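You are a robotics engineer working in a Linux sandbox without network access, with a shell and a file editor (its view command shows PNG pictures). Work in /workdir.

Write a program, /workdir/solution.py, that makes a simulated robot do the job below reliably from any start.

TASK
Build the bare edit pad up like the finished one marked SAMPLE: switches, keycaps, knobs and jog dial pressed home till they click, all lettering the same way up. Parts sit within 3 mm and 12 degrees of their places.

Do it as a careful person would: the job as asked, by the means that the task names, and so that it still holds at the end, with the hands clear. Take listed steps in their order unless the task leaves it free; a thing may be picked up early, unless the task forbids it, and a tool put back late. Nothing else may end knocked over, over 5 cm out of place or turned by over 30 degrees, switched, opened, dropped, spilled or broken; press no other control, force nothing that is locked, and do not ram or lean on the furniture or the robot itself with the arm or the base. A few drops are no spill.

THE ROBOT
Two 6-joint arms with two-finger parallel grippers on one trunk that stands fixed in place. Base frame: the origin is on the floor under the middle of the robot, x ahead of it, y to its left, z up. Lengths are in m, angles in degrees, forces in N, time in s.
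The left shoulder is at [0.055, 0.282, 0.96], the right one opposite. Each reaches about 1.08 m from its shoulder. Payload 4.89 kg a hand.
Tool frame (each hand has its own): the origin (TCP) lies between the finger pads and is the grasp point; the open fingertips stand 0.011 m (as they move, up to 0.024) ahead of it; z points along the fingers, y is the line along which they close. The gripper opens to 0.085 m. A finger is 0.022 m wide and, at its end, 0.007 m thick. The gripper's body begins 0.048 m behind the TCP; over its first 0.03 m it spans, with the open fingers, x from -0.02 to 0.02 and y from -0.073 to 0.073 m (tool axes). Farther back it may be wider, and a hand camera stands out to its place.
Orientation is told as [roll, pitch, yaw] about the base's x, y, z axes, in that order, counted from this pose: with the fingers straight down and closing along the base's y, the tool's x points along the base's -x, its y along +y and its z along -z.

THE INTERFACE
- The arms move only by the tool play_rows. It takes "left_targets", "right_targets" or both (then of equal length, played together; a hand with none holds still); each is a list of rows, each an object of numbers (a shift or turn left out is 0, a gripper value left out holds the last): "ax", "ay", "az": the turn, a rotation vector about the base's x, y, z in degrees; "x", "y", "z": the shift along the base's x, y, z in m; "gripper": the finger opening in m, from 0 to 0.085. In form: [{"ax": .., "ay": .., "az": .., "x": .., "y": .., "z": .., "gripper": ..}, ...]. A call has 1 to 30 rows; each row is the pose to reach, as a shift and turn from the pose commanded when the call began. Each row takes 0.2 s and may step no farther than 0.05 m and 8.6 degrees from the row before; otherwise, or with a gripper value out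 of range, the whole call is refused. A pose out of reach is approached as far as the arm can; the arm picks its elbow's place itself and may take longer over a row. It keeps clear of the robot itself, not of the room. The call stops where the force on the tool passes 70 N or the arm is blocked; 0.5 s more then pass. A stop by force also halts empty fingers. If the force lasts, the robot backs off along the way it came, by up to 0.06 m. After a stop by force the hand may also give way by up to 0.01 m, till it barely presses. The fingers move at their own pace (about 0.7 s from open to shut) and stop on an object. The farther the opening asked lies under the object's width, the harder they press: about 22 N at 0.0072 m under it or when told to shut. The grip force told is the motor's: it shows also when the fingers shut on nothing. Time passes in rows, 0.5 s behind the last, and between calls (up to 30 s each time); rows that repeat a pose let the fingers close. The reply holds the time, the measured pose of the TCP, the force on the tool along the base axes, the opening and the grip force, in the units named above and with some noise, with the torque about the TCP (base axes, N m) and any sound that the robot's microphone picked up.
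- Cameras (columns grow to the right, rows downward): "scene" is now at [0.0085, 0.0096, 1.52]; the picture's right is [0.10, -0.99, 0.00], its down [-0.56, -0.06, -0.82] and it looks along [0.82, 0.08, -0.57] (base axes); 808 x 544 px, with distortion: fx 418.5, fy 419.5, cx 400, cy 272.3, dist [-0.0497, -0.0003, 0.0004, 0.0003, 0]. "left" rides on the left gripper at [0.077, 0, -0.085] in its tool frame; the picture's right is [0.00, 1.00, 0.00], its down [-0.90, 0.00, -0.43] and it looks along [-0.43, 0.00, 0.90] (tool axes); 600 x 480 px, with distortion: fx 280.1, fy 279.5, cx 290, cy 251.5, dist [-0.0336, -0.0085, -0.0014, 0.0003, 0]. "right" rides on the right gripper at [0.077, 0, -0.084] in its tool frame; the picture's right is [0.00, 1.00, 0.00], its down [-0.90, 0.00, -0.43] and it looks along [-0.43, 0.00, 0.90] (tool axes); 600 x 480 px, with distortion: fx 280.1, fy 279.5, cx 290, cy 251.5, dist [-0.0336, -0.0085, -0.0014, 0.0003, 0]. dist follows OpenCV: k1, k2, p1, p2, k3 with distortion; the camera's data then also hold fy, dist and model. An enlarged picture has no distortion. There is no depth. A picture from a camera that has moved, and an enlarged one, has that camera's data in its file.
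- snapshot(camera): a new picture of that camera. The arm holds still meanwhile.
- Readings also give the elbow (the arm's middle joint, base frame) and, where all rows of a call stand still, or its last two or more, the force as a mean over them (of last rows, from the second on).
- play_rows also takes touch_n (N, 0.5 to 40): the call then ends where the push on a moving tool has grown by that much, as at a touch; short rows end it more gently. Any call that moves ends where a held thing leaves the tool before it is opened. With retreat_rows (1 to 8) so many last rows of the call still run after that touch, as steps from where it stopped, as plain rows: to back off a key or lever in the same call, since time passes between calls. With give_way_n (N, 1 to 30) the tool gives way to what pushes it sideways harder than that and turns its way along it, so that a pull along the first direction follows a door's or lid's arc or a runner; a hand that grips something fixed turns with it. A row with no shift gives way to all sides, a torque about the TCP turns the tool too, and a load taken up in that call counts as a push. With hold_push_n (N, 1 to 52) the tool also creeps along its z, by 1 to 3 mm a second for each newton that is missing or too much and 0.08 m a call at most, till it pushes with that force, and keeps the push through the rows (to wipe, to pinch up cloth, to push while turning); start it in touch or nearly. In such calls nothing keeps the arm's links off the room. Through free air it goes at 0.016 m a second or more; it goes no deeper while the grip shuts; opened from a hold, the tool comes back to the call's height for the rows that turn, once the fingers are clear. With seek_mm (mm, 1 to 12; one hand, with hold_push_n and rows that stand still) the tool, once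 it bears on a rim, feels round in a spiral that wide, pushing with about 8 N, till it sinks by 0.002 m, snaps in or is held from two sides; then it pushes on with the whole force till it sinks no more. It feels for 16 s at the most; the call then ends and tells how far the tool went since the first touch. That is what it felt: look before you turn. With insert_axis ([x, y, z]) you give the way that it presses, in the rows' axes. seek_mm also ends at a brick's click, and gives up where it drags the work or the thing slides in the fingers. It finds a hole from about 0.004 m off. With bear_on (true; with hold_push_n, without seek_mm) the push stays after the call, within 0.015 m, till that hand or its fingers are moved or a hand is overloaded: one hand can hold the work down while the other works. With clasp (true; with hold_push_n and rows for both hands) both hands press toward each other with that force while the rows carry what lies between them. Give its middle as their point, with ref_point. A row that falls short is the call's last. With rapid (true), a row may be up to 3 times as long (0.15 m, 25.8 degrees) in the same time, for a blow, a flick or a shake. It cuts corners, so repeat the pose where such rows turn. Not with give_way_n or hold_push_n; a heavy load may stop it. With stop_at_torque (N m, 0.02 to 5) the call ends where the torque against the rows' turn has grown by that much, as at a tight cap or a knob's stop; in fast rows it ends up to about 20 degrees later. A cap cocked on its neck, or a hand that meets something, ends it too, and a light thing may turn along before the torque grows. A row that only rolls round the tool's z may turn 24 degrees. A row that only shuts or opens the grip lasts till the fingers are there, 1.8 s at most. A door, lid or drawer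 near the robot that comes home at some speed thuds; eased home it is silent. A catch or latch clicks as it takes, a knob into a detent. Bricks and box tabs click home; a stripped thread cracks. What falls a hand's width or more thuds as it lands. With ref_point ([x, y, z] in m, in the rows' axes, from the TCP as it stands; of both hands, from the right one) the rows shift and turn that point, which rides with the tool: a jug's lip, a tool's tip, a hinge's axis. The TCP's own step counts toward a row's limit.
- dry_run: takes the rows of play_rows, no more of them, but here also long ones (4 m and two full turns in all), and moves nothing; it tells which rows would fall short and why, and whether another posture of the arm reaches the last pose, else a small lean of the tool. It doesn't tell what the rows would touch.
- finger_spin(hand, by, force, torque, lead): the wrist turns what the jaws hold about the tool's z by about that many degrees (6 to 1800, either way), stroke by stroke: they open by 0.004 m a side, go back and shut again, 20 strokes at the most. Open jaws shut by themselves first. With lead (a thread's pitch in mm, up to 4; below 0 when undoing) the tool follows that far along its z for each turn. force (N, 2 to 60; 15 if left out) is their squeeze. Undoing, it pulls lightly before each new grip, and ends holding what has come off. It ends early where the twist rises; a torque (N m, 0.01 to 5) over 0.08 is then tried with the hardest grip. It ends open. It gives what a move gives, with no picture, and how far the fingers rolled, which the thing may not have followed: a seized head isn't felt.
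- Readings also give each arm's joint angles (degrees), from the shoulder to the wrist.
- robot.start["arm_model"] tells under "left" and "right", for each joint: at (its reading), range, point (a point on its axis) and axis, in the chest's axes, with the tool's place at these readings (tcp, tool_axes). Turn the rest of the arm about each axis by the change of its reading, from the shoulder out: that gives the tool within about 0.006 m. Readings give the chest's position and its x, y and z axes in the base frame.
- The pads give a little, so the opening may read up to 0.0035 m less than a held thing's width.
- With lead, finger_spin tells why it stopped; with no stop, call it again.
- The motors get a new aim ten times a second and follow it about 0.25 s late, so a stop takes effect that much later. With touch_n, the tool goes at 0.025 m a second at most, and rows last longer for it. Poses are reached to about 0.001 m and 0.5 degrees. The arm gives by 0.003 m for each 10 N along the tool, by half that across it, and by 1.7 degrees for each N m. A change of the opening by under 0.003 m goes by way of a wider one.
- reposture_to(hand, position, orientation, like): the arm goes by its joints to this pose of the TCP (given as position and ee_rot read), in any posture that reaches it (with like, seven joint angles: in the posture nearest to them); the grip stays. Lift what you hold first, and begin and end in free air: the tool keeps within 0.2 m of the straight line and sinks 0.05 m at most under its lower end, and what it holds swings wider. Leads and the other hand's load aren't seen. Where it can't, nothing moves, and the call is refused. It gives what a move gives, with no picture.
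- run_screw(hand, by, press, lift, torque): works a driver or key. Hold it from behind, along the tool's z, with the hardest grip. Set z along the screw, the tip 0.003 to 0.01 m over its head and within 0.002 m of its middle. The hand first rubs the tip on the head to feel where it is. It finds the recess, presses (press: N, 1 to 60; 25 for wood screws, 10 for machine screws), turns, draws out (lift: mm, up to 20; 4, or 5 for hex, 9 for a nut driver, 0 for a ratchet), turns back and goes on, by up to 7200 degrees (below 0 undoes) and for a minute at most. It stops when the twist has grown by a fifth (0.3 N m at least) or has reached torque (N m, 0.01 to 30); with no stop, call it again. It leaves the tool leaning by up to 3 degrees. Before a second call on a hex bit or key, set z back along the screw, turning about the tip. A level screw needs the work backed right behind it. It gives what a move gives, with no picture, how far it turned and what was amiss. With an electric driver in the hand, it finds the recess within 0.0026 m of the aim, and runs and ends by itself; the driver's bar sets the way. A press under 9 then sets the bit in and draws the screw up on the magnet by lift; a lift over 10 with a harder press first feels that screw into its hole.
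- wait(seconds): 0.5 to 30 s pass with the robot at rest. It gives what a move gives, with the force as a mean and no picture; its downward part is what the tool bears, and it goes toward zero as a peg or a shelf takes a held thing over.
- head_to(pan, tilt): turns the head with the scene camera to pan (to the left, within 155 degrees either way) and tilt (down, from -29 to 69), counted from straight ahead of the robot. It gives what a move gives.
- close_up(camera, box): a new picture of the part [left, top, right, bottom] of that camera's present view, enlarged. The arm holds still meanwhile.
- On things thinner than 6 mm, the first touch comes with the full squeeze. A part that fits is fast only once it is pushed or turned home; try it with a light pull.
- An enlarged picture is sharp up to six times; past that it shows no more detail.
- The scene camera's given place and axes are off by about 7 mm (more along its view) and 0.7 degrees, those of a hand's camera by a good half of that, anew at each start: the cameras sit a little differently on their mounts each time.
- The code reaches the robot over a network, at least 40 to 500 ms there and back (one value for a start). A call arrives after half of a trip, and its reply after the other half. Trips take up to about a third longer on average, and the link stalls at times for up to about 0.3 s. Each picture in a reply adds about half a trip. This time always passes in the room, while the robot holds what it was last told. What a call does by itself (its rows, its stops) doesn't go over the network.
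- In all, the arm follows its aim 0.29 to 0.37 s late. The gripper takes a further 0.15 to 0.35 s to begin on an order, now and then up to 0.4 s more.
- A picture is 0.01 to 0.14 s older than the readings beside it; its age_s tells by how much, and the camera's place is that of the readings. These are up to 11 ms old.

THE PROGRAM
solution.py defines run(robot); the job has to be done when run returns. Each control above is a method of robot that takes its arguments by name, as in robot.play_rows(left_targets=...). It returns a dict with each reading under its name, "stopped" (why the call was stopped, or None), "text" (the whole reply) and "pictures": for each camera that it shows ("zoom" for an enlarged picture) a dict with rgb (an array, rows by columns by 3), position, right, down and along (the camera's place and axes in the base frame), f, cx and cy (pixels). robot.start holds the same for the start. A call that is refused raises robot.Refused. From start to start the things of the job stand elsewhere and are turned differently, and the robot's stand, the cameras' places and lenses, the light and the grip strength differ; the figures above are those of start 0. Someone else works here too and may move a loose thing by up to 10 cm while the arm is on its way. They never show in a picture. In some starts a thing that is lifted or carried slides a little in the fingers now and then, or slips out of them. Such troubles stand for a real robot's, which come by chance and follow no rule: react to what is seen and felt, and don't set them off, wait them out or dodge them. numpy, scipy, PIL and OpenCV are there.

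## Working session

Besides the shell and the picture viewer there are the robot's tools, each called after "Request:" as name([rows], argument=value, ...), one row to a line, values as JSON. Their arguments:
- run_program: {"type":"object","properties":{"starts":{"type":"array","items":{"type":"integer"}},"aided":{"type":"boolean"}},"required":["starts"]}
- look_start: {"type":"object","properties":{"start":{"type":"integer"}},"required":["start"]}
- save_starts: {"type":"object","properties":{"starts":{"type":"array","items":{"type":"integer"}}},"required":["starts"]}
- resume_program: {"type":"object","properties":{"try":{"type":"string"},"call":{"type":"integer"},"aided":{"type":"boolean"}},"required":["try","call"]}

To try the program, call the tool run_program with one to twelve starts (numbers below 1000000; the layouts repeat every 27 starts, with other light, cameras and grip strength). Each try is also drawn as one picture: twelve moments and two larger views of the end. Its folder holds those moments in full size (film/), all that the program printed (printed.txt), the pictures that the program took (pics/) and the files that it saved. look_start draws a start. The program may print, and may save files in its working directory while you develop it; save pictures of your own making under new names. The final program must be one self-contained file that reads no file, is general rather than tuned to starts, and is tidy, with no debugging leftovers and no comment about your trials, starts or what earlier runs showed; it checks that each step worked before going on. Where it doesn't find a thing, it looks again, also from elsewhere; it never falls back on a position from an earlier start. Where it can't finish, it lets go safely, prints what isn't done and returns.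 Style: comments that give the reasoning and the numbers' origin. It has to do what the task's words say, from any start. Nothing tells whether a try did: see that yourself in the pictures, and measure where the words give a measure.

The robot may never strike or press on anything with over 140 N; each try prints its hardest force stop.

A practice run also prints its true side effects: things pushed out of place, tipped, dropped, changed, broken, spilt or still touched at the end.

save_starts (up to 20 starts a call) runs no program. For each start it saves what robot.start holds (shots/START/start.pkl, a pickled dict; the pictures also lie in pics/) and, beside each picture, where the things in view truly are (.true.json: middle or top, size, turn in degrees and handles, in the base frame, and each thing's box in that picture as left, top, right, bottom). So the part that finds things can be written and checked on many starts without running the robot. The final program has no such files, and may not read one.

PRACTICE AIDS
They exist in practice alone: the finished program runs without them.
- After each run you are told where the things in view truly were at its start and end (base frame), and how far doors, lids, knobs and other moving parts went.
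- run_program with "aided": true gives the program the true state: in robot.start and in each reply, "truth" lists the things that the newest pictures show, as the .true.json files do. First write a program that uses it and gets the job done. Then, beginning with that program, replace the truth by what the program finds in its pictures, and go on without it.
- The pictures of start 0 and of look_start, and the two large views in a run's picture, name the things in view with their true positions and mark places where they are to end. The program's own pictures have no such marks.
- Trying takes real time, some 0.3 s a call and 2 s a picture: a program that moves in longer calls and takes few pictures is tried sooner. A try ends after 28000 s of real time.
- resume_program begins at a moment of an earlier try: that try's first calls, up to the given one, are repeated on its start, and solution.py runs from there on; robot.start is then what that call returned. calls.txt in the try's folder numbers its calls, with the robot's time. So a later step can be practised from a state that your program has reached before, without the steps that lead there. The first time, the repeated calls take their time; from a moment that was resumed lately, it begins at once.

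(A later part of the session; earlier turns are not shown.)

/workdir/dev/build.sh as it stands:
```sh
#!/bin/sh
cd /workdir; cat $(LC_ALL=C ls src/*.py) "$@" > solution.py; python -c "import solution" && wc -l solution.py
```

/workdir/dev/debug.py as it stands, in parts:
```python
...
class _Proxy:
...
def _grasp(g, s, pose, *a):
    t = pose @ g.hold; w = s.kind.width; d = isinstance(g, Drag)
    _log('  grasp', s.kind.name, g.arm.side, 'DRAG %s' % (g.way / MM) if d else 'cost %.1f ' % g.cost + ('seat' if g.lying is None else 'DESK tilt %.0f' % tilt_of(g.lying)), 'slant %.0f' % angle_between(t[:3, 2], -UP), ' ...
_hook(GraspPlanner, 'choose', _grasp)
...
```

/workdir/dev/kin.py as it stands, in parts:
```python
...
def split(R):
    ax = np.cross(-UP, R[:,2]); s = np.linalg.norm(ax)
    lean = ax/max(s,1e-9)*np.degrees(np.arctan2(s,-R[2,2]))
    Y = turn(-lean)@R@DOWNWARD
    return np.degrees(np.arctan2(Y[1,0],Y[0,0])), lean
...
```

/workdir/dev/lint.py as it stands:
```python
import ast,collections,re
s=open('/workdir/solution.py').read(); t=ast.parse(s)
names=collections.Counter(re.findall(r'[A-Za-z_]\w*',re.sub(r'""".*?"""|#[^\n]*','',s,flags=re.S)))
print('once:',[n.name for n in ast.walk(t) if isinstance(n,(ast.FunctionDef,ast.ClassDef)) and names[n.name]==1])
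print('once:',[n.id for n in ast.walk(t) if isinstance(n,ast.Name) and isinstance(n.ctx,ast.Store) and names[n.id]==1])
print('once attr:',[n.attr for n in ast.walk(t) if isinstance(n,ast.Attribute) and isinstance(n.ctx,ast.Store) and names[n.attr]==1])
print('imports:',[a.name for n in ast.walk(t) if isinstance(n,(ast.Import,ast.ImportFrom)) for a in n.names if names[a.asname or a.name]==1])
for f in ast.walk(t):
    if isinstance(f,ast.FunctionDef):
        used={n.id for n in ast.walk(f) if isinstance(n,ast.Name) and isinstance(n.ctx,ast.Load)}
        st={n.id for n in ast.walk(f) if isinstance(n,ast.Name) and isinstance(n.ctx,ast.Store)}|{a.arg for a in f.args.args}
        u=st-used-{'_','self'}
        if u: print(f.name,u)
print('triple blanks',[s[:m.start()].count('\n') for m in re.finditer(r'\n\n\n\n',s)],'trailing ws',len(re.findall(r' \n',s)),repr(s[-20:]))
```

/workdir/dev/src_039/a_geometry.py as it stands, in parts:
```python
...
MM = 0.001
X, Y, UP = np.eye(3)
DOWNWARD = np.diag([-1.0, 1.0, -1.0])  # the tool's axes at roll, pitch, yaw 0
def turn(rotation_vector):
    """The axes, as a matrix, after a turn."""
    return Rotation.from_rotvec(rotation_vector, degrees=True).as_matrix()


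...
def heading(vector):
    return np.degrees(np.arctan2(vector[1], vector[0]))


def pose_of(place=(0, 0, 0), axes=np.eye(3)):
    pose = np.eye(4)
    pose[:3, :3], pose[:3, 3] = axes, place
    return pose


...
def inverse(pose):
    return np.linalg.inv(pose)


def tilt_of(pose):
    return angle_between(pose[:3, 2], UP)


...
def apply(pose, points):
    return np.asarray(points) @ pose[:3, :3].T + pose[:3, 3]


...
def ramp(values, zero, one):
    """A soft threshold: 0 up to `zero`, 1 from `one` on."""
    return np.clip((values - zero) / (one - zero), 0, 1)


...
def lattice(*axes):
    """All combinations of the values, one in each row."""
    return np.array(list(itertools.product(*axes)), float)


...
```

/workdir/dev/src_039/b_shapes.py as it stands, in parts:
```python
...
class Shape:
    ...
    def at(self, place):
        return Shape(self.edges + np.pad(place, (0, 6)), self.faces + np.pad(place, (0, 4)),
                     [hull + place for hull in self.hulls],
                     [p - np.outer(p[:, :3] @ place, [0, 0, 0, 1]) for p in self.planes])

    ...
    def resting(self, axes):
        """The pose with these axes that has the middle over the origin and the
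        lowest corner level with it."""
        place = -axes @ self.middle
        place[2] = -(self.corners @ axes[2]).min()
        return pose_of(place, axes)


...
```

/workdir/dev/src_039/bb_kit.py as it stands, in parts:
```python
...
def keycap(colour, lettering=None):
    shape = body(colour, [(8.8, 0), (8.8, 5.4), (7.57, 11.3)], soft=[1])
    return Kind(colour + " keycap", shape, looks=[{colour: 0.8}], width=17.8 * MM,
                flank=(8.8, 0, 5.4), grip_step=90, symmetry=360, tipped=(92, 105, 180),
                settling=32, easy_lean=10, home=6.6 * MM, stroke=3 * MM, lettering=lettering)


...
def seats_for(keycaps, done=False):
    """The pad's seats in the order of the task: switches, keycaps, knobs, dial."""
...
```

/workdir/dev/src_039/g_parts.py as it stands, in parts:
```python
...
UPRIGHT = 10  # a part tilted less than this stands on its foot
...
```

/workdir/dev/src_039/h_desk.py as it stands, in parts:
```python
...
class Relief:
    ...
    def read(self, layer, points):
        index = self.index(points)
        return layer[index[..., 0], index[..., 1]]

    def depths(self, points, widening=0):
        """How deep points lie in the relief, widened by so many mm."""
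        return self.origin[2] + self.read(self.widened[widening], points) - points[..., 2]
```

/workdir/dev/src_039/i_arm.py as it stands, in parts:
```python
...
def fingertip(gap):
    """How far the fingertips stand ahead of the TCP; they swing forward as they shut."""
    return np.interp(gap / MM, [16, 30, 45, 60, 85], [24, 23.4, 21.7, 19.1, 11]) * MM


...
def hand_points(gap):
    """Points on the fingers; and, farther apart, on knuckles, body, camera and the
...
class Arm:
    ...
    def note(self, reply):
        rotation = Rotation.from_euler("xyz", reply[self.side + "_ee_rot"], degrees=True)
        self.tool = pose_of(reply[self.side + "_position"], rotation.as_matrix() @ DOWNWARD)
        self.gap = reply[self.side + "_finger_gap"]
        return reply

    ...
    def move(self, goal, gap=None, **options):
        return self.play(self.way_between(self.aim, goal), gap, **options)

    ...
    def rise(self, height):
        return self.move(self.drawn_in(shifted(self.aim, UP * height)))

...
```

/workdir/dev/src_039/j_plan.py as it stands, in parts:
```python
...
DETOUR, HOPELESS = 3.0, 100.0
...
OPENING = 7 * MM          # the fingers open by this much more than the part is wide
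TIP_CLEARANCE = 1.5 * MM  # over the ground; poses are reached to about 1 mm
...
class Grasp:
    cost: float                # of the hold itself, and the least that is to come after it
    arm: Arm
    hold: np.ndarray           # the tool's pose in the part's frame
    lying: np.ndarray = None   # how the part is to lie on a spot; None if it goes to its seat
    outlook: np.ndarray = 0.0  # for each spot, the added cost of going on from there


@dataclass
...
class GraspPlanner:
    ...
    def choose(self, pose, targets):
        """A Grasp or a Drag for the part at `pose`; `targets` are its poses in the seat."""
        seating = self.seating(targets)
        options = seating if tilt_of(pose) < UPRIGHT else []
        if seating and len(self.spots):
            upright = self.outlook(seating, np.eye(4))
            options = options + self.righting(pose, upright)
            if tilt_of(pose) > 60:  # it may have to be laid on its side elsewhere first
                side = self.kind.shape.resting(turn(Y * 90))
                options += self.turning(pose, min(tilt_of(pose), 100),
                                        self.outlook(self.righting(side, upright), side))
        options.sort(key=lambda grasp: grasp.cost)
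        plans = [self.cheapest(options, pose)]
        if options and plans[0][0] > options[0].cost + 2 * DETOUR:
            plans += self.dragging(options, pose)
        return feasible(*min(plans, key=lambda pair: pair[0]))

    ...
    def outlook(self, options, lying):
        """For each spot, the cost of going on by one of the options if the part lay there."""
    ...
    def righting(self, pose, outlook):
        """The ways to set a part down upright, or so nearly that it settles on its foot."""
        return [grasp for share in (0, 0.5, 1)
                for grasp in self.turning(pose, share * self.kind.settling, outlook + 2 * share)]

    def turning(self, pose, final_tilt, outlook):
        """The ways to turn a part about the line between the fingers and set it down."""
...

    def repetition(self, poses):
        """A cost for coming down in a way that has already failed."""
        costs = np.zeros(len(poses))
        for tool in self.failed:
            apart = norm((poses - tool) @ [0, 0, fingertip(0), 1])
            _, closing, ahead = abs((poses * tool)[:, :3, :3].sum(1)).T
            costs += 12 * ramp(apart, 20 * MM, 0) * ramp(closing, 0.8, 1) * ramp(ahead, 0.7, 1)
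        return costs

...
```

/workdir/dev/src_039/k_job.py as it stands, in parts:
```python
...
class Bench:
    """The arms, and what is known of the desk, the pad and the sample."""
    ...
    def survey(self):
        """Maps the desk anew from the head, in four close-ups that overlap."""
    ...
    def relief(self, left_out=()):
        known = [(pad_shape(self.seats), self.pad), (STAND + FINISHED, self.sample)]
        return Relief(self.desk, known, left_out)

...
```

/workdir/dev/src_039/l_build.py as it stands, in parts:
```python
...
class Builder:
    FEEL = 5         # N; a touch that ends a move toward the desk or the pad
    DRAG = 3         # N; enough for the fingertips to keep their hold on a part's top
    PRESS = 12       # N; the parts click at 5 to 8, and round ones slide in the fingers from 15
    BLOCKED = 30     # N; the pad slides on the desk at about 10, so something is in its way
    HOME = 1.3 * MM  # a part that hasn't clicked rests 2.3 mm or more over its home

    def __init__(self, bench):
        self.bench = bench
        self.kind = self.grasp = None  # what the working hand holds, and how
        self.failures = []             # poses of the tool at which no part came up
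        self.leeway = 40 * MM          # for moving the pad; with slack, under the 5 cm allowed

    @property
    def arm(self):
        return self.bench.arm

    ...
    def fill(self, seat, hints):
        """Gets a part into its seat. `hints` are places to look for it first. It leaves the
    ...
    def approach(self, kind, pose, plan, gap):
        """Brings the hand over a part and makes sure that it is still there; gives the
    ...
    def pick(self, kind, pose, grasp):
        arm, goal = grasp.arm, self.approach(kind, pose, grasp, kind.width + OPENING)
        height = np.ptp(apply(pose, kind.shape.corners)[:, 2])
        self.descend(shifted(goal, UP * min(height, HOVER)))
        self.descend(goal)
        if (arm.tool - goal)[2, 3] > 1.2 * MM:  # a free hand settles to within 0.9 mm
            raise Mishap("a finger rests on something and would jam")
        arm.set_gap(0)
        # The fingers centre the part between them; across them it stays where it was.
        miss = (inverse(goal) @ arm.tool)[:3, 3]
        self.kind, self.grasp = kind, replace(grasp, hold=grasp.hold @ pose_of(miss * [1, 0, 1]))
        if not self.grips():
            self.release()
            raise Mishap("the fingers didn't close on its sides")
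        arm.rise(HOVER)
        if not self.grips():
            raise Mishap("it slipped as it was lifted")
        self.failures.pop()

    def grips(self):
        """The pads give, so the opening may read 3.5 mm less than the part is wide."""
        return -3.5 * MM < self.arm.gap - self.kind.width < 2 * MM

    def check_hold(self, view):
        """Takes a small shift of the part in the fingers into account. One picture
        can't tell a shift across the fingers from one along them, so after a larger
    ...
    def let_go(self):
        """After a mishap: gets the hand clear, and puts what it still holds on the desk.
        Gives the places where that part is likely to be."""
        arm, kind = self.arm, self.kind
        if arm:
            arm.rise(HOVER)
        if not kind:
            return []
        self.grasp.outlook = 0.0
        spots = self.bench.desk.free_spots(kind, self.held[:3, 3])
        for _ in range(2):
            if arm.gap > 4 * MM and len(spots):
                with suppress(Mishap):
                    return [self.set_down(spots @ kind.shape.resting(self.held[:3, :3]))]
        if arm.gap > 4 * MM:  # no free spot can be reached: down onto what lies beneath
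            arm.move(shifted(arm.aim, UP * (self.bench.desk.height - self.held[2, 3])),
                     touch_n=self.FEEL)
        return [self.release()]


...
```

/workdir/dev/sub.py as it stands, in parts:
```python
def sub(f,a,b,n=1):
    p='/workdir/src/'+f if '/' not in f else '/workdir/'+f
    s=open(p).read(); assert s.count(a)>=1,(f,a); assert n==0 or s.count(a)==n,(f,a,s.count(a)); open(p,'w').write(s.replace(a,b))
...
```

```bash
cd /workdir && python - <<'E'
exec(open('dev/sub.py').read())
sub('j_plan.py','''the added cost of going on from there
''','''the added cost of going on from there
    span: float = None         # between the fingers, where these don't meet the part squarely
''')
sub('j_plan.py','''            if tilt_of(pose) > 60:  # it may have to be laid on its side elsewhere first
                side = self.kind.shape.resting(turn(Y * 90))
                options += self.turning(pose, min(tilt_of(pose), 100),
                                        self.outlook(self.righting(side, upright), side))
''','''            if tilt_of(pose) > UPRIGHT:  # it may have to be laid on its side elsewhere first
                side = self.kind.shape.resting(turn(Y * 90))
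                on_side = self.outlook(self.righting(side, upright), side)
                if tilt_of(pose) > 60:
                    options += self.turning(pose, min(tilt_of(pose), 100), on_side)
                # All other grasps take the part's lowest corner for the ground.
                sunk = self.relief.depths(apply(pose, self.kind.shape.corners)).max() > 2 * MM
                plucking = self.plucking(pose, on_side)
                options = plucking if sunk and plucking else options + plucking
''')
sub('j_plan.py','''    def repetition(self, poses):
''','''    def plucking(self, pose, outlook):
        """The ways to lift a part just as it lies, by the 3 to 9 mm of its top that the fingers
        can get at. Where it is narrowest, it is least apt to turn out of them."""
        shape, options = self.kind.shape, []
        points = apply(pose, shape.edges[:, :3])
        top = points[:, 2].max()
        lying = shape.resting(turn(-UP * heading(pose[:3, 2])) @ pose[:3, :3])
        levels = turn(np.outer(range(0, 360, 10), UP))
        for depth, lean in lattice(np.arange(3, 10, 1.5) * MM, range(-20, 21, 5)):
            across = points[points[:, 2] > top - depth - 2 * MM] @ levels
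            spans = np.ptp(across[..., 1], axis=1).round(3)
            for level, middle, span in zip(levels, (across.min(1) + across.max(1)) / 2, spans):
                axes = level @ turn(Y * lean) @ DOWNWARD
                tip = level @ np.r_[middle[:2], top - depth]
                tool = pose_of(tip - fingertip(span) * axes[:, 2], axes)
                fingers = np.vstack([hand_points(gap)[0] for gap in (span, span + OPENING)])
                if self.relief.depths(apply(tool, fingers)).max() < -TIP_CLEARANCE:
                    cost = (2 * DETOUR + outlook.min() + (span - spans.min()) / MM
                            + 4 * ramp(depth, 8 * MM, 3 * MM) + (lean / 15) ** 2)
                    options += [Grasp(cost, arm, inverse(pose) @ tool, lying,
                                      outlook - outlook.min(), span) for arm in self.arms]
        return options

    def repetition(self, poses):
''')
sub('l_build.py','''        arm, goal = grasp.arm, self.approach(kind, pose, grasp, kind.width + OPENING)
''','''        arm = grasp.arm
        goal = self.approach(kind, pose, grasp, (grasp.span or kind.width) + OPENING)
''')
sub('l_build.py','''        """The pads give, so the opening may read 3.5 mm less than the part is wide."""
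''','''        """The pads give, so the opening may read 3.5 mm less than the part is wide.
        A part that is gripped askew may turn, and any hold on it will do."""
        if self.grasp.span:
            return self.arm.gap > self.EMPTY
''')
sub('l_build.py','arm.gap > 4 * MM','arm.gap > self.EMPTY',2)
sub('l_build.py','''or more over its home
''','''or more over its home
    EMPTY = 4 * MM   # fingers that are shut farther hold no more than a switch's stem
''')
sub('dev/debug.py',"'DESK tilt %.0f' % tilt_of(g.lying))","'DESK tilt %.0f' % tilt_of(g.lying)) + (' PLUCK %.0f' % (g.span / MM) if g.span else '')")
E
cat > dev/exp_state.py <<'E'
def _build(s):
    b = s.bench; st = dict(b.robot.start); st.pop('truth', 0); st['pictures'] = {k: {**v, 'rgb': v['rgb'].shape} for k, v in st['pictures'].items()}
    pickle.dump(dict(start=st, cams=[(c.mount_error, c.wood) for c in (b.head, *[a.camera for a in b.arms])], pad=b.pad, sample=b.sample, letters=[(x.kind.name, x.kind.lettering) for x in b.seats[8:16]]), open('state.pkl', 'wb'))
Builder.build = _build
E
dev/build.sh dev/debug.py dev/exp_state.py
```

```text
2462 solution.py
```

Request:
run_program(starts=[173], aided=true)

```text
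start 173: the program ran to its end; ended at 90 s after 65 calls; force stops 0; side effects: none; picture: runs/040_start173/film.png
truly, at the start (base frame, m): bare edit pad middle [0.895, 0.1, 0.798], turned -90.0 degrees; key switch middle [0.941, 0.432, 0.787], turned -179.0 degrees; rec keycap middle [0.824, -0.044, 0.786], turned -161.0 degrees; key switch middle [0.907, 0.295, 0.787], turned 108.0 degrees; play keycap middle [0.781, 0.125, 0.786], turned -83.0 degrees; key switch middle [0.899, 0.467, 0.787], turned 121.0 degrees; stop keycap middle [0.808, 0.009, 0.786], turned 30.0 degrees; key switch middle [0.992, 0.151, 0.787], turned -71.0 degrees; loop keycap middle [0.777, -0.052, 0.786], turned 142.0 degrees; key switch middle [0.98, 0.329, 0.787], turned 119.0 degrees; undo keycap middle [0.822, -0.108, 0.786], turned -58.0 degrees; key switch middle [0.857, 0.412, 0.787], turned 59.0 degrees; mark keycap middle [0.804, -0.207, 0.786], turned 59.0 degrees; key switch middle [0.905, 0.402, 0.787], turned 173.0 degrees; solo keycap middle [0.796, 0.164, 0.786], turned 63.0 degrees; key switch middle [0.989, 0.058, 0.787], turned -144.0 degrees
truly, at the end (base frame, m): bare edit pad middle [0.895, 0.1, 0.798], turned -90.0 degrees; key switch middle [0.941, 0.432, 0.787], turned -179.0 degrees; rec keycap middle [0.824, -0.044, 0.786], turned -161.0 degrees; key switch middle [0.907, 0.295, 0.787], turned 108.0 degrees; play keycap middle [0.781, 0.125, 0.786], turned -83.0 degrees; key switch middle [0.899, 0.467, 0.787], turned 121.0 degrees; stop keycap middle [0.808, 0.009, 0.786], turned 30.0 degrees; key switch middle [0.992, 0.151, 0.787], turned -71.0 degrees; loop keycap middle [0.777, -0.052, 0.786], turned 142.0 degrees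; key switch middle [0.98, 0.329, 0.787], turned 119.0 degrees; undo keycap middle [0.822, -0.108, 0.786], turned -58.0 degrees; key switch middle [0.857, 0.412, 0.787], turned 59.0 degrees; mark keycap middle [0.804, -0.207, 0.786], turned 59.0 degrees; key switch middle [0.905, 0.402, 0.787], turned 173.0 degrees; solo keycap middle [0.796, 0.164, 0.786], turned 63.0 degrees; key switch middle [0.989, 0.058, 0.787], turned -144.0 degrees
Not done: switch, switch, switch, switch, switch, switch, switch, switch, blue keycap, orange keycap, purple keycap, white keycap, red keycap, green keycap, black keycap, yellow keycap, knob, knob, jog dial
```

```bash
cd /workdir && cat > dev/mkresume.py <<'E'
"""mkresume.py STATE.pkl 'done seat numbers' seat  -> dev/exp_resume.py (hook for resume_program)"""
import sys,base64,zlib
blob=base64.b64encode(zlib.compress(open(sys.argv[1],'rb').read())).decode()
open('/workdir/dev/exp_resume.py','w').write('''
import base64, zlib
DROP_RATE = {'cap': 0}
_ST = pickle.loads(zlib.decompress(base64.b64decode(%r)))
def _pinit(s, r):
    s.r = r; s.Refused = r.Refused; s.start = st = _ST['start']
    for p in st['pictures'].values(): p['rgb'] = np.full(p['rgb'], 90, np.uint8)
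_Proxy.__init__ = _pinit
def _bearings(b):
    for c, (c.mount_error, c.wood) in zip((b.head, *[a.camera for a in b.arms]), _ST['cams']): pass
    b.pad, b.sample, b.calibrated = _ST['pad'], _ST['sample'], True
    b.seats = seats_for([keycap(n.split()[0], l) for n, l in _ST['letters']])
    for n in %s: b.seats[n].done = True
    for a in b.arms: a.note(b.robot.r.start); a.aim = a.tool; a.rise(.05); a.move(a.parking)
    b.survey()
Bench.get_bearings = _bearings
Builder.build = lambda s: s.fill(s.bench.seats[%s], [apply(s.bench.pad, s.bench.seats[%s].place)])
'''%(blob,sys.argv[2],sys.argv[3],sys.argv[3]))
E
python dev/mkresume.py runs/040_start173/state.pkl 'range(3)' 3 && dev/build.sh dev/debug.py dev/exp_resume.py
```

```text
2475 solution.py
```

Request:
resume_program(try="039_start173", call=278, aided=true)

```text
start 173: the program ran to its end; ended at 618 s after 120 calls; force stops 0; side effects: none; picture: runs/041_start173/film.png
truly, at the start (base frame, m): bare edit pad middle [0.895, 0.1, 0.798], turned -90.0 degrees; key switch middle [0.941, 0.432, 0.787], turned -179.0 degrees; rec keycap middle [0.824, -0.044, 0.786], turned -161.0 degrees; key switch middle [0.907, 0.295, 0.787], turned 108.0 degrees; play keycap middle [0.781, 0.125, 0.786], turned -83.0 degrees; key switch middle [0.899, 0.467, 0.787], turned 121.0 degrees; stop keycap middle [0.808, 0.009, 0.786], turned 30.0 degrees; key switch middle [0.992, 0.151, 0.787], turned -71.0 degrees; loop keycap middle [0.777, -0.052, 0.786], turned 142.0 degrees; key switch middle [0.98, 0.329, 0.787], turned 119.0 degrees; undo keycap middle [0.822, -0.108, 0.786], turned -58.0 degrees; key switch middle [0.857, 0.412, 0.787], turned 59.0 degrees; mark keycap middle [0.804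, -0.207, 0.786], turned 59.0 degrees; key switch middle [0.905, 0.402, 0.787], turned 173.0 degrees; solo keycap middle [0.796, 0.164, 0.786], turned 63.0 degrees; key switch middle [0.989, 0.058, 0.787], turned -144.0 degrees
truly, at the end (base frame, m): bare edit pad middle [0.895, 0.1, 0.798], turned -90.0 degrees; key switch middle [0.915, 0.174, 0.807], turned 180.0 degrees; rec keycap middle [0.824, -0.044, 0.786], turned -161.0 degrees; key switch middle [0.907, 0.295, 0.787], turned 108.0 degrees; play keycap middle [0.781, 0.125, 0.786], turned -83.0 degrees; key switch middle [0.899, 0.467, 0.787], turned 121.0 degrees; stop keycap middle [0.808, 0.009, 0.786], turned 30.0 degrees; key switch middle [0.915, 0.128, 0.807], turned -90.0 degrees; loop keycap middle [0.777, -0.052, 0.786], turned 142.0 degrees; key switch middle [1.02, 0.303, 0.788], turned 98.0 degrees; undo keycap middle [0.822, -0.108, 0.786], turned -58.0 degrees; key switch middle [0.915, 0.105, 0.807], turned 0.0 degrees; mark keycap middle [0.804, -0.207, 0.786], turned 59.0 degrees; key switch middle [1.001, 0.244, 0.788], turned 73.0 degrees; solo keycap middle [0.796, 0.164, 0.786], turned 63.0 degrees; key switch middle [0.915, 0.151, 0.807], turned -90.0 degrees
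Not done: switch, switch, switch, switch, blue keycap, orange keycap, purple keycap, white keycap, red keycap, green keycap, black keycap, yellow keycap, knob, knob, jog dial
```

```bash
cd /workdir && grep -v -E "truth|settle| pad " runs/041_start173/log.txt | cut -c1-190
```

```text
  12   428 survey
  20   448   id switch [16, 20] [917.  101.9 787.2] -> switch q 0.90 [917.5 110.8 806.4] yaw -37.4 tilt 75.1 cpu 5.4
  21   448   grasp switch left cost 17.7 DESK tilt 75 PLUCK 12 slant 5 lean 76 tip [-1.5  5.1  7. ] stretch 0.788 roll -29 clash 0.0 cpu 0.6
  30   470   picked switch gap 11.3
  34   477   set down [812.   93.7 790.7]
  42   485   id switch [38, 42] [806.   98.2 790.2] -> switch q 0.83 [811.5 103.6 786.2] yaw -126.1 tilt 77.0 cpu 2.7
  42   485   grasp switch left cost 8.7 DESK tilt 11 slant 30 lean 47 tip [ 0.9 -0.   6.7] stretch 0.686 roll 75 clash 0.0 cpu 0.9
  54   508   picked switch gap 15.7
  58   518   set down [955.3 334.4 789. ]
  66   527   id switch [62, 66] [953.8 335.9 787.2] -> switch q 0.90 [954.  335.  779.8] yaw 60.6 tilt 0.0 cpu 1.7
  66   527   grasp switch left cost 3.3 seat slant 6 lean 6 tip [-0.  -2.   7.5] stretch 0.769 roll -33 clash 0.0 cpu 0.3
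  74   542   picked switch gap 15.7
  75   545    ! play_rows stopped in row 12 (left hand): the held thing left the tool; the comma []
  75   545 MISHAP the arm didn't arrive: stopped in row 12 (left hand): the held thing left the tool; the commanded pose is now the measured one
  86   556   id switch [82, 86] [872.8 102.4 808.2] -> black keycap q 0.61 [875.3 101.7 812.8] yaw -86.0 tilt 92.0 cpu 5.2 0.19 0.14 0.16 0.19
  86   556   id switch [82, 86] [914.8 105.4 813.9] -> switch q 0.64 [912.7 106.3 811.7] yaw -179.9 tilt 162.2 cpu 5.2
  86   556   nothing switch [914.8 105.4 804.2]
  90   572   nothing switch [937.1 235.  889.5]
  98   580   id switch [94, 98] [856.5 413.3 790.2] -> switch q 0.85 [857.3 412.5 779.8] yaw 59.9 tilt 0.0 cpu 1.6
  98   580   grasp switch left cost 3.3 seat slant 6 lean 6 tip [-0.  -2.   7.5] stretch 0.669 roll -40 clash 0.0 cpu 0.3
 106   594   picked switch gap 15.5
 112   605     held switch 112 0.73 0.89 [-0.1  0.3  0. ] gap 15.5
 114   609    ! play_rows stopped in row 9 (left hand): it sank and bears again, or is held from ['heard: snap']
 114   609   press switch True end [-0.2  0.3  0.1] : it sank and bears again, or is held from two 
 118   612   home switch True 118 q 0.89 [-0.1 -0.1  0. ] yaw 0.4 tilt 0.0
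 118   612 SEAT 3 switch True
```

```bash
cd /workdir && dev/build.sh && python dev/lint.py; awk 'length>100 {print FILENAME": "FNR}' src/*.py; wc -l solution.py; diff -r dev/src_039 src | head -200
```

```text
2356 solution.py
once: ['run', '__add__']
once: []
once attr: []
imports: []
triple blanks [] trailing ws 0 ' pad is built up.")\n'
2356 solution.py
diff -r dev/src_039/j_plan.py src/j_plan.py
74a75
>     span: float = None         # between the fingers, where these don't meet the part squarely
116c117
<             if tilt_of(pose) > 60:  # it may have to be laid on its side elsewhere first
---
>             if tilt_of(pose) > UPRIGHT:  # it may have to be laid on its side elsewhere first
118,119c119,125
<                 options += self.turning(pose, min(tilt_of(pose), 100),
<                                         self.outlook(self.righting(side, upright), side))
---
>                 on_side = self.outlook(self.righting(side, upright), side)
>                 if tilt_of(pose) > 60:
>                     options += self.turning(pose, min(tilt_of(pose), 100), on_side)
>                 # All other grasps take the part's lowest corner for the ground.
>                 sunk = self.relief.depths(apply(pose, self.kind.shape.corners)).max() > 2 * MM
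>                 plucking = self.plucking(pose, on_side)
>                 options = plucking if sunk and plucking else options + plucking
184a191,213
>         return options
> 
>     def plucking(self, pose, outlook):
>         """The ways to lift a part just as it lies, by the 3 to 9 mm of its top that the fingers
>         can get at. Where it is narrowest, it is least apt to turn out of them."""
>         shape, options = self.kind.shape, []
>         points = apply(pose, shape.edges[:, :3])
>         top = points[:, 2].max()
>         lying = shape.resting(turn(-UP * heading(pose[:3, 2])) @ pose[:3, :3])
>         levels = turn(np.outer(range(0, 360, 10), UP))
>         for depth, lean in lattice(np.arange(3, 10, 1.5) * MM, range(-20, 21, 5)):
>             across = points[points[:, 2] > top - depth - 2 * MM] @ levels
>             spans = np.ptp(across[..., 1], axis=1).round(3)
>             for level, middle, span in zip(levels, (across.min(1) + across.max(1)) / 2, spans):
>                 axes = level @ turn(Y * lean) @ DOWNWARD
>                 tip = level @ np.r_[middle[:2], top - depth]
>                 tool = pose_of(tip - fingertip(span) * axes[:, 2], axes)
>                 fingers = np.vstack([hand_points(gap)[0] for gap in (span, span + OPENING)])
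>                 if self.relief.depths(apply(tool, fingers)).max() < -TIP_CLEARANCE:
>                     cost = (2 * DETOUR + outlook.min() + (span - spans.min()) / MM
>                             + 4 * ramp(depth, 8 * MM, 3 * MM) + (lean / 15) ** 2)
>                     options += [Grasp(cost, arm, inverse(pose) @ tool, lying,
>                                       outlook - outlook.min(), span) for arm in self.arms]
diff -r dev/src_039/l_build.py src/l_build.py
10a11
>     EMPTY = 4 * MM   # fingers that are shut farther hold no more than a switch's stem
141c142,143
<         arm, goal = grasp.arm, self.approach(kind, pose, grasp, kind.width + OPENING)
---
>         arm = grasp.arm
>         goal = self.approach(kind, pose, grasp, (grasp.span or kind.width) + OPENING)
160c162,165
<         """The pads give, so the opening may read 3.5 mm less than the part is wide."""
---
>         """The pads give, so the opening may read 3.5 mm less than the part is wide.
>         A part that is gripped askew may turn, and any hold on it will do."""
>         if self.grasp.span:
>             return self.arm.gap > self.EMPTY
323c328
<             if arm.gap > 4 * MM and len(spots):
---
>             if arm.gap > self.EMPTY and len(spots):
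326c331
<         if arm.gap > 4 * MM:  # no free spot can be reached: down onto what lies beneath
---
>         if arm.gap > self.EMPTY:  # no free spot can be reached: down onto what lies beneath
```

```bash
cd /workdir && sed -n 1,60p src/a_geometry.py; wc -l src/*.py
```

```text
"""Builds the bare edit pad up like the finished one marked SAMPLE.

1. The head camera finds the bare pad by its sockets, and reads from the sample which
   keycap belongs where and what its lettering looks like.
2. Each hand's camera is calibrated on the sockets, and the desk is mapped: where it is
   bare, and how high anything on it can stand.
3. Switches, keycaps, knobs and dial follow in that order. Each part is sought by its
   colours, and its known shape is fitted to close-ups from two sides. It is gripped so
   that the fingers will clear its neighbours on the pad; one that lies awkwardly is first
   dragged clear, or set down and gripped anew. Over its seat, part and pad are checked in
   one picture. Then it is felt in, pressed till it clicks, and checked by eye or by touch.
4. After a slip, or when something has been moved, it looks again and tries anew; a pad that
   stands too far off is drawn nearer. At the end it looks over all seats and parks the arms.

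Lengths are in m, angles in degrees, and poses are 4 x 4 matrices in the base frame.
"""

import itertools
from contextlib import suppress
from dataclasses import dataclass, replace
from functools import cached_property, lru_cache

import cv2
import numpy as np
from scipy import ndimage
from scipy.optimize import least_squares
from scipy.spatial import ConvexHull
from scipy.spatial.transform import Rotation

# ----------------------------------------------------------------------------
# Geometry
# ----------------------------------------------------------------------------

MM = 0.001
X, Y, UP = np.eye(3)
DOWNWARD = np.diag([-1.0, 1.0, -1.0])  # the tool's axes at roll, pitch, yaw 0


def turn(rotation_vector):
    """The axes, as a matrix, after a turn."""
    return Rotation.from_rotvec(rotation_vector, degrees=True).as_matrix()


def turn_of(axes):
    """The rotation vector that leads to these axes."""
    return Rotation.from_matrix(axes).as_rotvec(degrees=True)


def norm(vectors):
    return np.linalg.norm(vectors, axis=-1)


def unit(vectors):
    return vectors / np.maximum(norm(vectors), 1e-12)[..., None]


def wrap(angle):
    return (angle + 180) % 360 - 180


   132 src/a_geometry.py
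   105 src/b_shapes.py
   101 src/bb_kit.py
   131 src/c_view.py
   123 src/d_fit.py
   105 src/e_pad.py
   116 src/f_sample.py
   152 src/g_parts.py
   153 src/h_desk.py
   231 src/i_arm.py
   312 src/j_plan.py
   346 src/k_job.py
   349 src/l_build.py
  2356 total
```

```bash
cd /workdir && cat src/l_build.py
```

```text
# ----------------------------------------------------------------------------
# Building up the pad
# ----------------------------------------------------------------------------

class Builder:
    FEEL = 5         # N; a touch that ends a move toward the desk or the pad
    DRAG = 3         # N; enough for the fingertips to keep their hold on a part's top
    PRESS = 12       # N; the parts click at 5 to 8, and round ones slide in the fingers from 15
    BLOCKED = 30     # N; the pad slides on the desk at about 10, so something is in its way
    HOME = 1.3 * MM  # a part that hasn't clicked rests 2.3 mm or more over its home
    EMPTY = 4 * MM   # fingers that are shut farther hold no more than a switch's stem

    def __init__(self, bench):
        self.bench = bench
        self.kind = self.grasp = None  # what the working hand holds, and how
        self.failures = []             # poses of the tool at which no part came up
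        self.leeway = 40 * MM          # for moving the pad; with slack, under the 5 cm allowed

    @property
    def arm(self):
        return self.bench.arm

    @property
    def held(self):
        return self.arm.tool @ inverse(self.grasp.hold)

    @property
    def load(self):
        return apply(inverse(self.grasp.hold), self.kind.shape.corners) if self.kind else NO_LOAD

    def build(self):
        """Goes round the seats till all are filled or two rounds have brought nothing.
        A part that was hemmed in may be free once its neighbours have been fitted."""
        seats, filled = self.bench.seats, [0]
        while filled[-1] < len(seats) and (len(filled) < 3 or filled[-1] > max(filled[:-2])):
            for seat in seats:
                if not seat.done and (seat.under is None or seat.under.done):
                    self.fill(seat, [apply(self.bench.pad, seat.place)] if filled[1:] else [])
            with suppress(Mishap):
                self.review()
            filled.append(sum(seat.done for seat in seats))

    def review(self):
        """Looks at every part on top once more: a finger may have dislodged it since."""
        bench = self.bench
        covered = [seat.under for seat in bench.seats if seat.done]
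        bench.look_at(bench.pad[:3, 3])
        bench.seek_pad()
        for seat in bench.seats:
            if seat.done and seat not in covered:
                bench.look_at(apply(bench.pad, seat.foot))
                seat.done = self.is_home(seat, clicked=True)

    def fill(self, seat, hints):
        """Gets a part into its seat. `hints` are places to look for it first. It leaves the
        seat for the next round after five failed grasps, or three presses in vain, each of
        which nudges the pad."""
        bench, kind = self.bench, seat.kind
        patience, presses = len(self.failures) + 5, 0
        for _ in range(10):
            if seat.done or len(self.failures) >= patience or presses >= 3:
                return
            try:
                self.bring_pad_in_reach()
                pose = bench.find(kind, hints)
                if pose is None:
                    return
                hints = [apply(pose, kind.shape.middle)]
                # Out of a seat comes nothing but a keycap that sits the wrong way round.
                there = bench.seat_at(kind, pose)
                if there:
                    there.done = self.is_home(there, clicked=False)
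                    if there.done or kind.lettering is None:
                        continue
                spots = bench.desk.free_spots(kind, bench.pad[:3, 3] - 0.1 * X)
                planner = GraspPlanner(bench.arms, bench.relief([(kind.shape, pose)]), kind,
                                       spots, self.failures)
                plan = planner.choose(pose, seat_poses(bench.pad, seat))
                if isinstance(plan, Drag):
                    self.drag(kind, pose, plan)
                    hints.insert(0, hints[0] + plan.way)
                    continue
                self.pick(kind, pose, plan)
                if plan.lying is None:
                    hints = [apply(bench.pad, seat.place)]  # a stray part may block the seat
                    goal = self.line_up(seat)
                    presses += 1
                    seat.done = self.insert(seat, goal)
                else:
                    hints = [self.set_down(spots @ plan.lying)]
            except Mishap as mishap:
                print("%s: %s; trying again" % (kind.name, mishap))
                hints += self.let_go()

    def hover(self, goal, gap=None):
        """Brings the hand over a pose; by feel from where its body might touch something."""
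        over = shifted(goal, UP * HOVER)
        body_points = apply(over, hand_points(self.arm.gap)[1])
        lift = max(self.bench.relief().depths(body_points, widening=10).max(), 0)
        self.bench.travel(self.arm.drawn_in(shifted(over, UP * lift)), gap, self.load)
        if lift:
            self.descend(over)

    def approach(self, kind, pose, plan, gap):
        """Brings the hand over a part and makes sure that it is still there; gives the
        tool's pose at the part. That counts as a failure until it has worked."""
        arm, shape = plan.arm, kind.shape
        self.bench.use(arm)
        self.failures.append(pose @ plan.hold)
        self.hover(pose @ plan.hold, gap)
        view = arm.camera.close_up(apply(pose, shape.middle), 0.04 + kind.width)
        if view.shows(edge_pixels(view, shape, pose)[1]).mean() > 0.5:
            pose = refine([view], shape, pose, reach=1.5 * MM)
            if agreement(view, shape, pose) < 0.45:
                raise Mishap("it is no longer where it was")
        return pose @ plan.hold

    def descend(self, goal):
        """Comes down by feel. Friction alone leaves the arm up to 4 mm short."""
        touched = self.arm.move(goal, touch_n=self.FEEL)["stopped"]
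        if (self.arm.tool - goal)[2, 3] > (2 if touched else 7) * MM:
            raise Mishap("the hand was stopped on its way down")
        self.arm.settle(goal)

    def bear_on(self, goal, start, force):
        """Lowers the fingertips from `start` above a pose till they push with the force;
        gives their height over it. The arm gives by up to 0.7 mm for each newton."""
        heights = np.arange(start - 2 * MM, -(3 + 0.7 * force) * MM, -2 * MM)
        self.arm.play([shifted(goal, UP * height) for height in heights], touch_n=force)
        return (self.arm.tool - goal)[2, 3]

    def drag(self, kind, pose, plan):
        arm, goal = plan.arm, self.approach(kind, pose, plan, 0)
        self.descend(shifted(goal, UP * 6 * MM))
        if self.bear_on(goal, 6 * MM, self.DRAG) > 3 * MM:
            raise Mishap("the fingertips don't reach it")
        shares = np.linspace(-0.15, 1, 24).clip(0)
        arm.push([shifted(arm.aim, plan.way * share) for share in shares], self.DRAG)
        arm.rise(HOVER)

    def pick(self, kind, pose, grasp):
        arm = grasp.arm
        goal = self.approach(kind, pose, grasp, (grasp.span or kind.width) + OPENING)
        height = np.ptp(apply(pose, kind.shape.corners)[:, 2])
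        self.descend(shifted(goal, UP * min(height, HOVER)))
        self.descend(goal)
        if (arm.tool - goal)[2, 3] > 1.2 * MM:  # a free hand settles to within 0.9 mm
            raise Mishap("a finger rests on something and would jam")
        arm.set_gap(0)
        # The fingers centre the part between them; across them it stays where it was.
        miss = (inverse(goal) @ arm.tool)[:3, 3]
        self.kind, self.grasp = kind, replace(grasp, hold=grasp.hold @ pose_of(miss * [1, 0, 1]))
        if not self.grips():
            self.release()
            raise Mishap("the fingers didn't close on its sides")
        arm.rise(HOVER)
        if not self.grips():
            raise Mishap("it slipped as it was lifted")
        self.failures.pop()

    def grips(self):
        """The pads give, so the opening may read 3.5 mm less than the part is wide.
        A part that is gripped askew may turn, and any hold on it will do."""
        if self.grasp.span:
            return self.arm.gap > self.EMPTY
        return -3.5 * MM < self.arm.gap - self.kind.width < 2 * MM

    def check_hold(self, view):
        """Takes a small shift of the part in the fingers into account. One picture
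        can't tell a shift across the fingers from one along them, so after a larger
        one the part has to be gripped anew."""
        if not self.grips():
            raise Mishap("it has slipped")
        shape = self.kind.shape
        starts = self.held, search([view], shape, [self.held], 9 * MM, 0.7 * MM)[0][1]
        score, pose = best_of((agreement(view, shape, pose), pose) for pose in
                              (refine([view], shape, start, turns=()) for start in starts))
        if score > agreement(view, shape, self.held) + 0.15:
            if norm((pose - self.held)[:3, 3]) > 2 * MM:
                raise Mishap("it has slid in the fingers")
            self.grasp.hold = inverse(pose) @ self.arm.tool

    def placing_pose(self, targets):
        return feasible(*best_target(self.kind, self.grasp, self.bench.relief(), targets,
                                     self.arm.aim))

    def hover_over_pad(self, plan):
        """Brings the hand over the pose that `plan` gives, and plans again if the pad
        has moved meanwhile. Gives that pose in the pad's frame."""
        bench = self.bench
        for _ in range(3):
            goal = plan()
            on_pad = inverse(bench.pad) @ goal
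            self.hover(goal)
            bench.seek_pad(self.load)
            if np.allclose(bench.pad @ on_pad, goal, atol=[0.05, 0.05, 0.05, 3 * MM]):
                return on_pad
        raise Mishap("the pad doesn't stay in its place")

    def point_at(self, place):
        """Brings the shut fingertips over a place in the pad's frame; gives the tool's
        pose with them on it."""
        bench, arm = self.bench, self.arm
        arm.set_gap(0)
        on_pad = self.hover_over_pad(
            lambda: feasible(*pressing_pose(arm, bench.relief(), apply(bench.pad, place))))
        return bench.pad @ on_pad

    def bring_pad_in_reach(self):
        """Between fitted keys the fingers must close across the row. The hand can't lean
        outward then, and leaning along the row gains it only some 20 mm. So the fingertips
        hook behind a pad that stands farther off, and draw it nearer by its middle."""
        bench = self.bench
        way = bench.way_into_reach(self.leeway)
        if norm(way) < 17 * MM:
            return
        self.leeway -= 5 * MM  # so that attempts in vain come to an end too
        outline = CASE.corners.max(0)[:2] + FINGER_HALF_WIDTH + TIP_CLEARANCE
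        behind = -way @ bench.pad[:3, :3]
        # Down by a third of the pad's height, the fingertips still pass over loose parts.
        place = behind / max(abs(behind[:2]) / outline) - UP * PAD_HEIGHT / 3
        point, relief = apply(bench.pad, place), bench.relief()
        arm = min(bench.arms, key=lambda arm: pressing_pose(arm, relief, point)[0])
        bench.desk.add(bench.look_at(point, arm=arm).snapshot(), bench.pad)
        goal = self.point_at(place)
        self.descend(goal)
        self.leeway -= norm(way)
        slack = unit(way) * FINGER_HALF_WIDTH / 2
        arm.move(shifted(goal, slack + way), touch_n=self.BLOCKED)
        arm.rise(HOVER)
        bench.seek_pad()

    def come_close(self, goal, kind):
        """Lowers the hand till the part would be just clear of its socket or shaft."""
        self.descend(shifted(goal, UP * (kind.stroke + 3 * MM)))

    def line_up(self, seat):
        """Brings the held part just over its seat; gives the tool's pose with the part home."""
        bench, arm, kind = self.bench, self.arm, seat.kind
        on_pad = self.hover_over_pad(lambda: self.placing_pose(seat_poses(bench.pad, seat)))
        self.come_close(bench.pad @ on_pad, kind)
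        part_on_pad = on_pad @ inverse(self.grasp.hold)
        # Part and pad in one picture: what error the camera still has cancels out.
        view = arm.camera.close_up(apply(bench.pad, seat.foot) + 25 * MM * arm.tool[:3, 0], 0.13)
        self.check_hold(view)
        view.hide(apply(arm.tool, self.load))
        if not bench.follow_pad(view, reach=3 * MM, needed=0.5):
            raise Mishap("the pad has moved")
        goal = bench.pad @ part_on_pad @ self.grasp.hold
        self.come_close(goal, kind)
        return goal

    def insert(self, seat, goal):
        """Presses the held part into its seat; tells whether it is home."""
        clicked = self.press()
        level = abs((self.arm.tool - goal)[2, 3]) < self.HOME
        if not (clicked or level or self.is_stuck()):
            raise Mishap("it doesn't catch in its seat")
        self.release()
        return self.is_home(seat, clicked=clicked and level)

    def press(self):
        """Feels the held part into its seat and presses it; tells whether it clicked."""
        return "snap" in self.arm.push([self.arm.aim] * 10, self.PRESS, seek_mm=4)["text"]

    def is_stuck(self):
        """A light pull, too short to lift the pad by more than a hair."""
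        arm, start = self.arm, self.arm.aim
        reply = arm.play([shifted(start, UP * 3 * MM)] * 4)
        stuck = reply[arm.side + "_force"][2] < -2.5
        if stuck:
            arm.move(start)
        return stuck

    def is_home(self, seat, clicked):
        """A part that clicked and shows in its place is home. The microphone can miss a
        click, and a picture can be unclear: then the fingertips decide."""
        kind, home = seat.kind, self.bench.pad @ pose_of(seat.foot)
        view = self.arm.camera.close_up(apply(home, kind.shape.middle), 0.04 + kind.width)
        _, start = search([view], kind.shape, [home], 3 * MM, 0.7 * MM)[0]
        quality, _, pose = best_of(judged([view], kind, refine([view], kind.shape, each))
                                   for each in (home, start))
        if quality < POOR_FIT:
            return False
        if quality > FAIR_FIT:
            if kind.lettering is not None and angle_between(pose[:3, 0], home[:3, 0]) > 45:
                return False
            if clicked and norm((pose - home)[:3, 3]) < 2.5 * MM:
                return True
        return self.push_home(seat)

    def push_home(self, seat):
        """Presses on the part with the shut fingertips; tells whether its top is then
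        as high as it should be."""
        kind = seat.kind
        goal = self.point_at(seat.foot + 2 * kind.shape.middle)
        self.come_close(goal, kind)
        height = self.bear_on(goal, kind.stroke + 3 * MM, self.PRESS)
        self.arm.rise(HOVER)
        return abs(height) < self.HOME

    def set_down(self, targets):
        """Gives the place where the part now lies."""
        goal = self.placing_pose(targets)
        self.hover(goal)
        self.arm.move(shifted(goal, -UP * MM), touch_n=self.FEEL)
        return self.release()

    def release(self):
        """Opens the fingers just enough and lifts them off; gives the part's place."""
        place = apply(self.held, self.kind.shape.middle)
        self.arm.set_gap(min(max(self.kind.width, self.arm.gap) + OPENING, 0.085))
        self.kind = self.grasp = None
        self.arm.rise(HOVER)
        return place

    def let_go(self):
        """After a mishap: gets the hand clear, and puts what it still holds on the desk.
        Gives the places where that part is likely to be."""
        arm, kind = self.arm, self.kind
        if arm:
            arm.rise(HOVER)
        if not kind:
            return []
        self.grasp.outlook = 0.0
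        spots = self.bench.desk.free_spots(kind, self.held[:3, 3])
        for _ in range(2):
            if arm.gap > self.EMPTY and len(spots):
                with suppress(Mishap):
                    return [self.set_down(spots @ kind.shape.resting(self.held[:3, :3]))]
        if arm.gap > self.EMPTY:  # no free spot can be reached: down onto what lies beneath
            arm.move(shifted(arm.aim, UP * (self.bench.desk.height - self.held[2, 3])),
                     touch_n=self.FEEL)
        return [self.release()]


def run(robot):
    bench = Bench(robot)
    builder = Builder(bench)
    try:
        bench.get_bearings()
        builder.build()
    except Exception as trouble:  # whatever it was, the hand still has to let go and get clear
        print("Stopped: %r" % trouble)
    with suppress(Mishap):
        builder.let_go()
        bench.use(None)
    missing = [seat.kind.name for seat in bench.seats if not seat.done]
    print("Not done: " + ", ".join(missing) if missing else "The pad is built up.")
```

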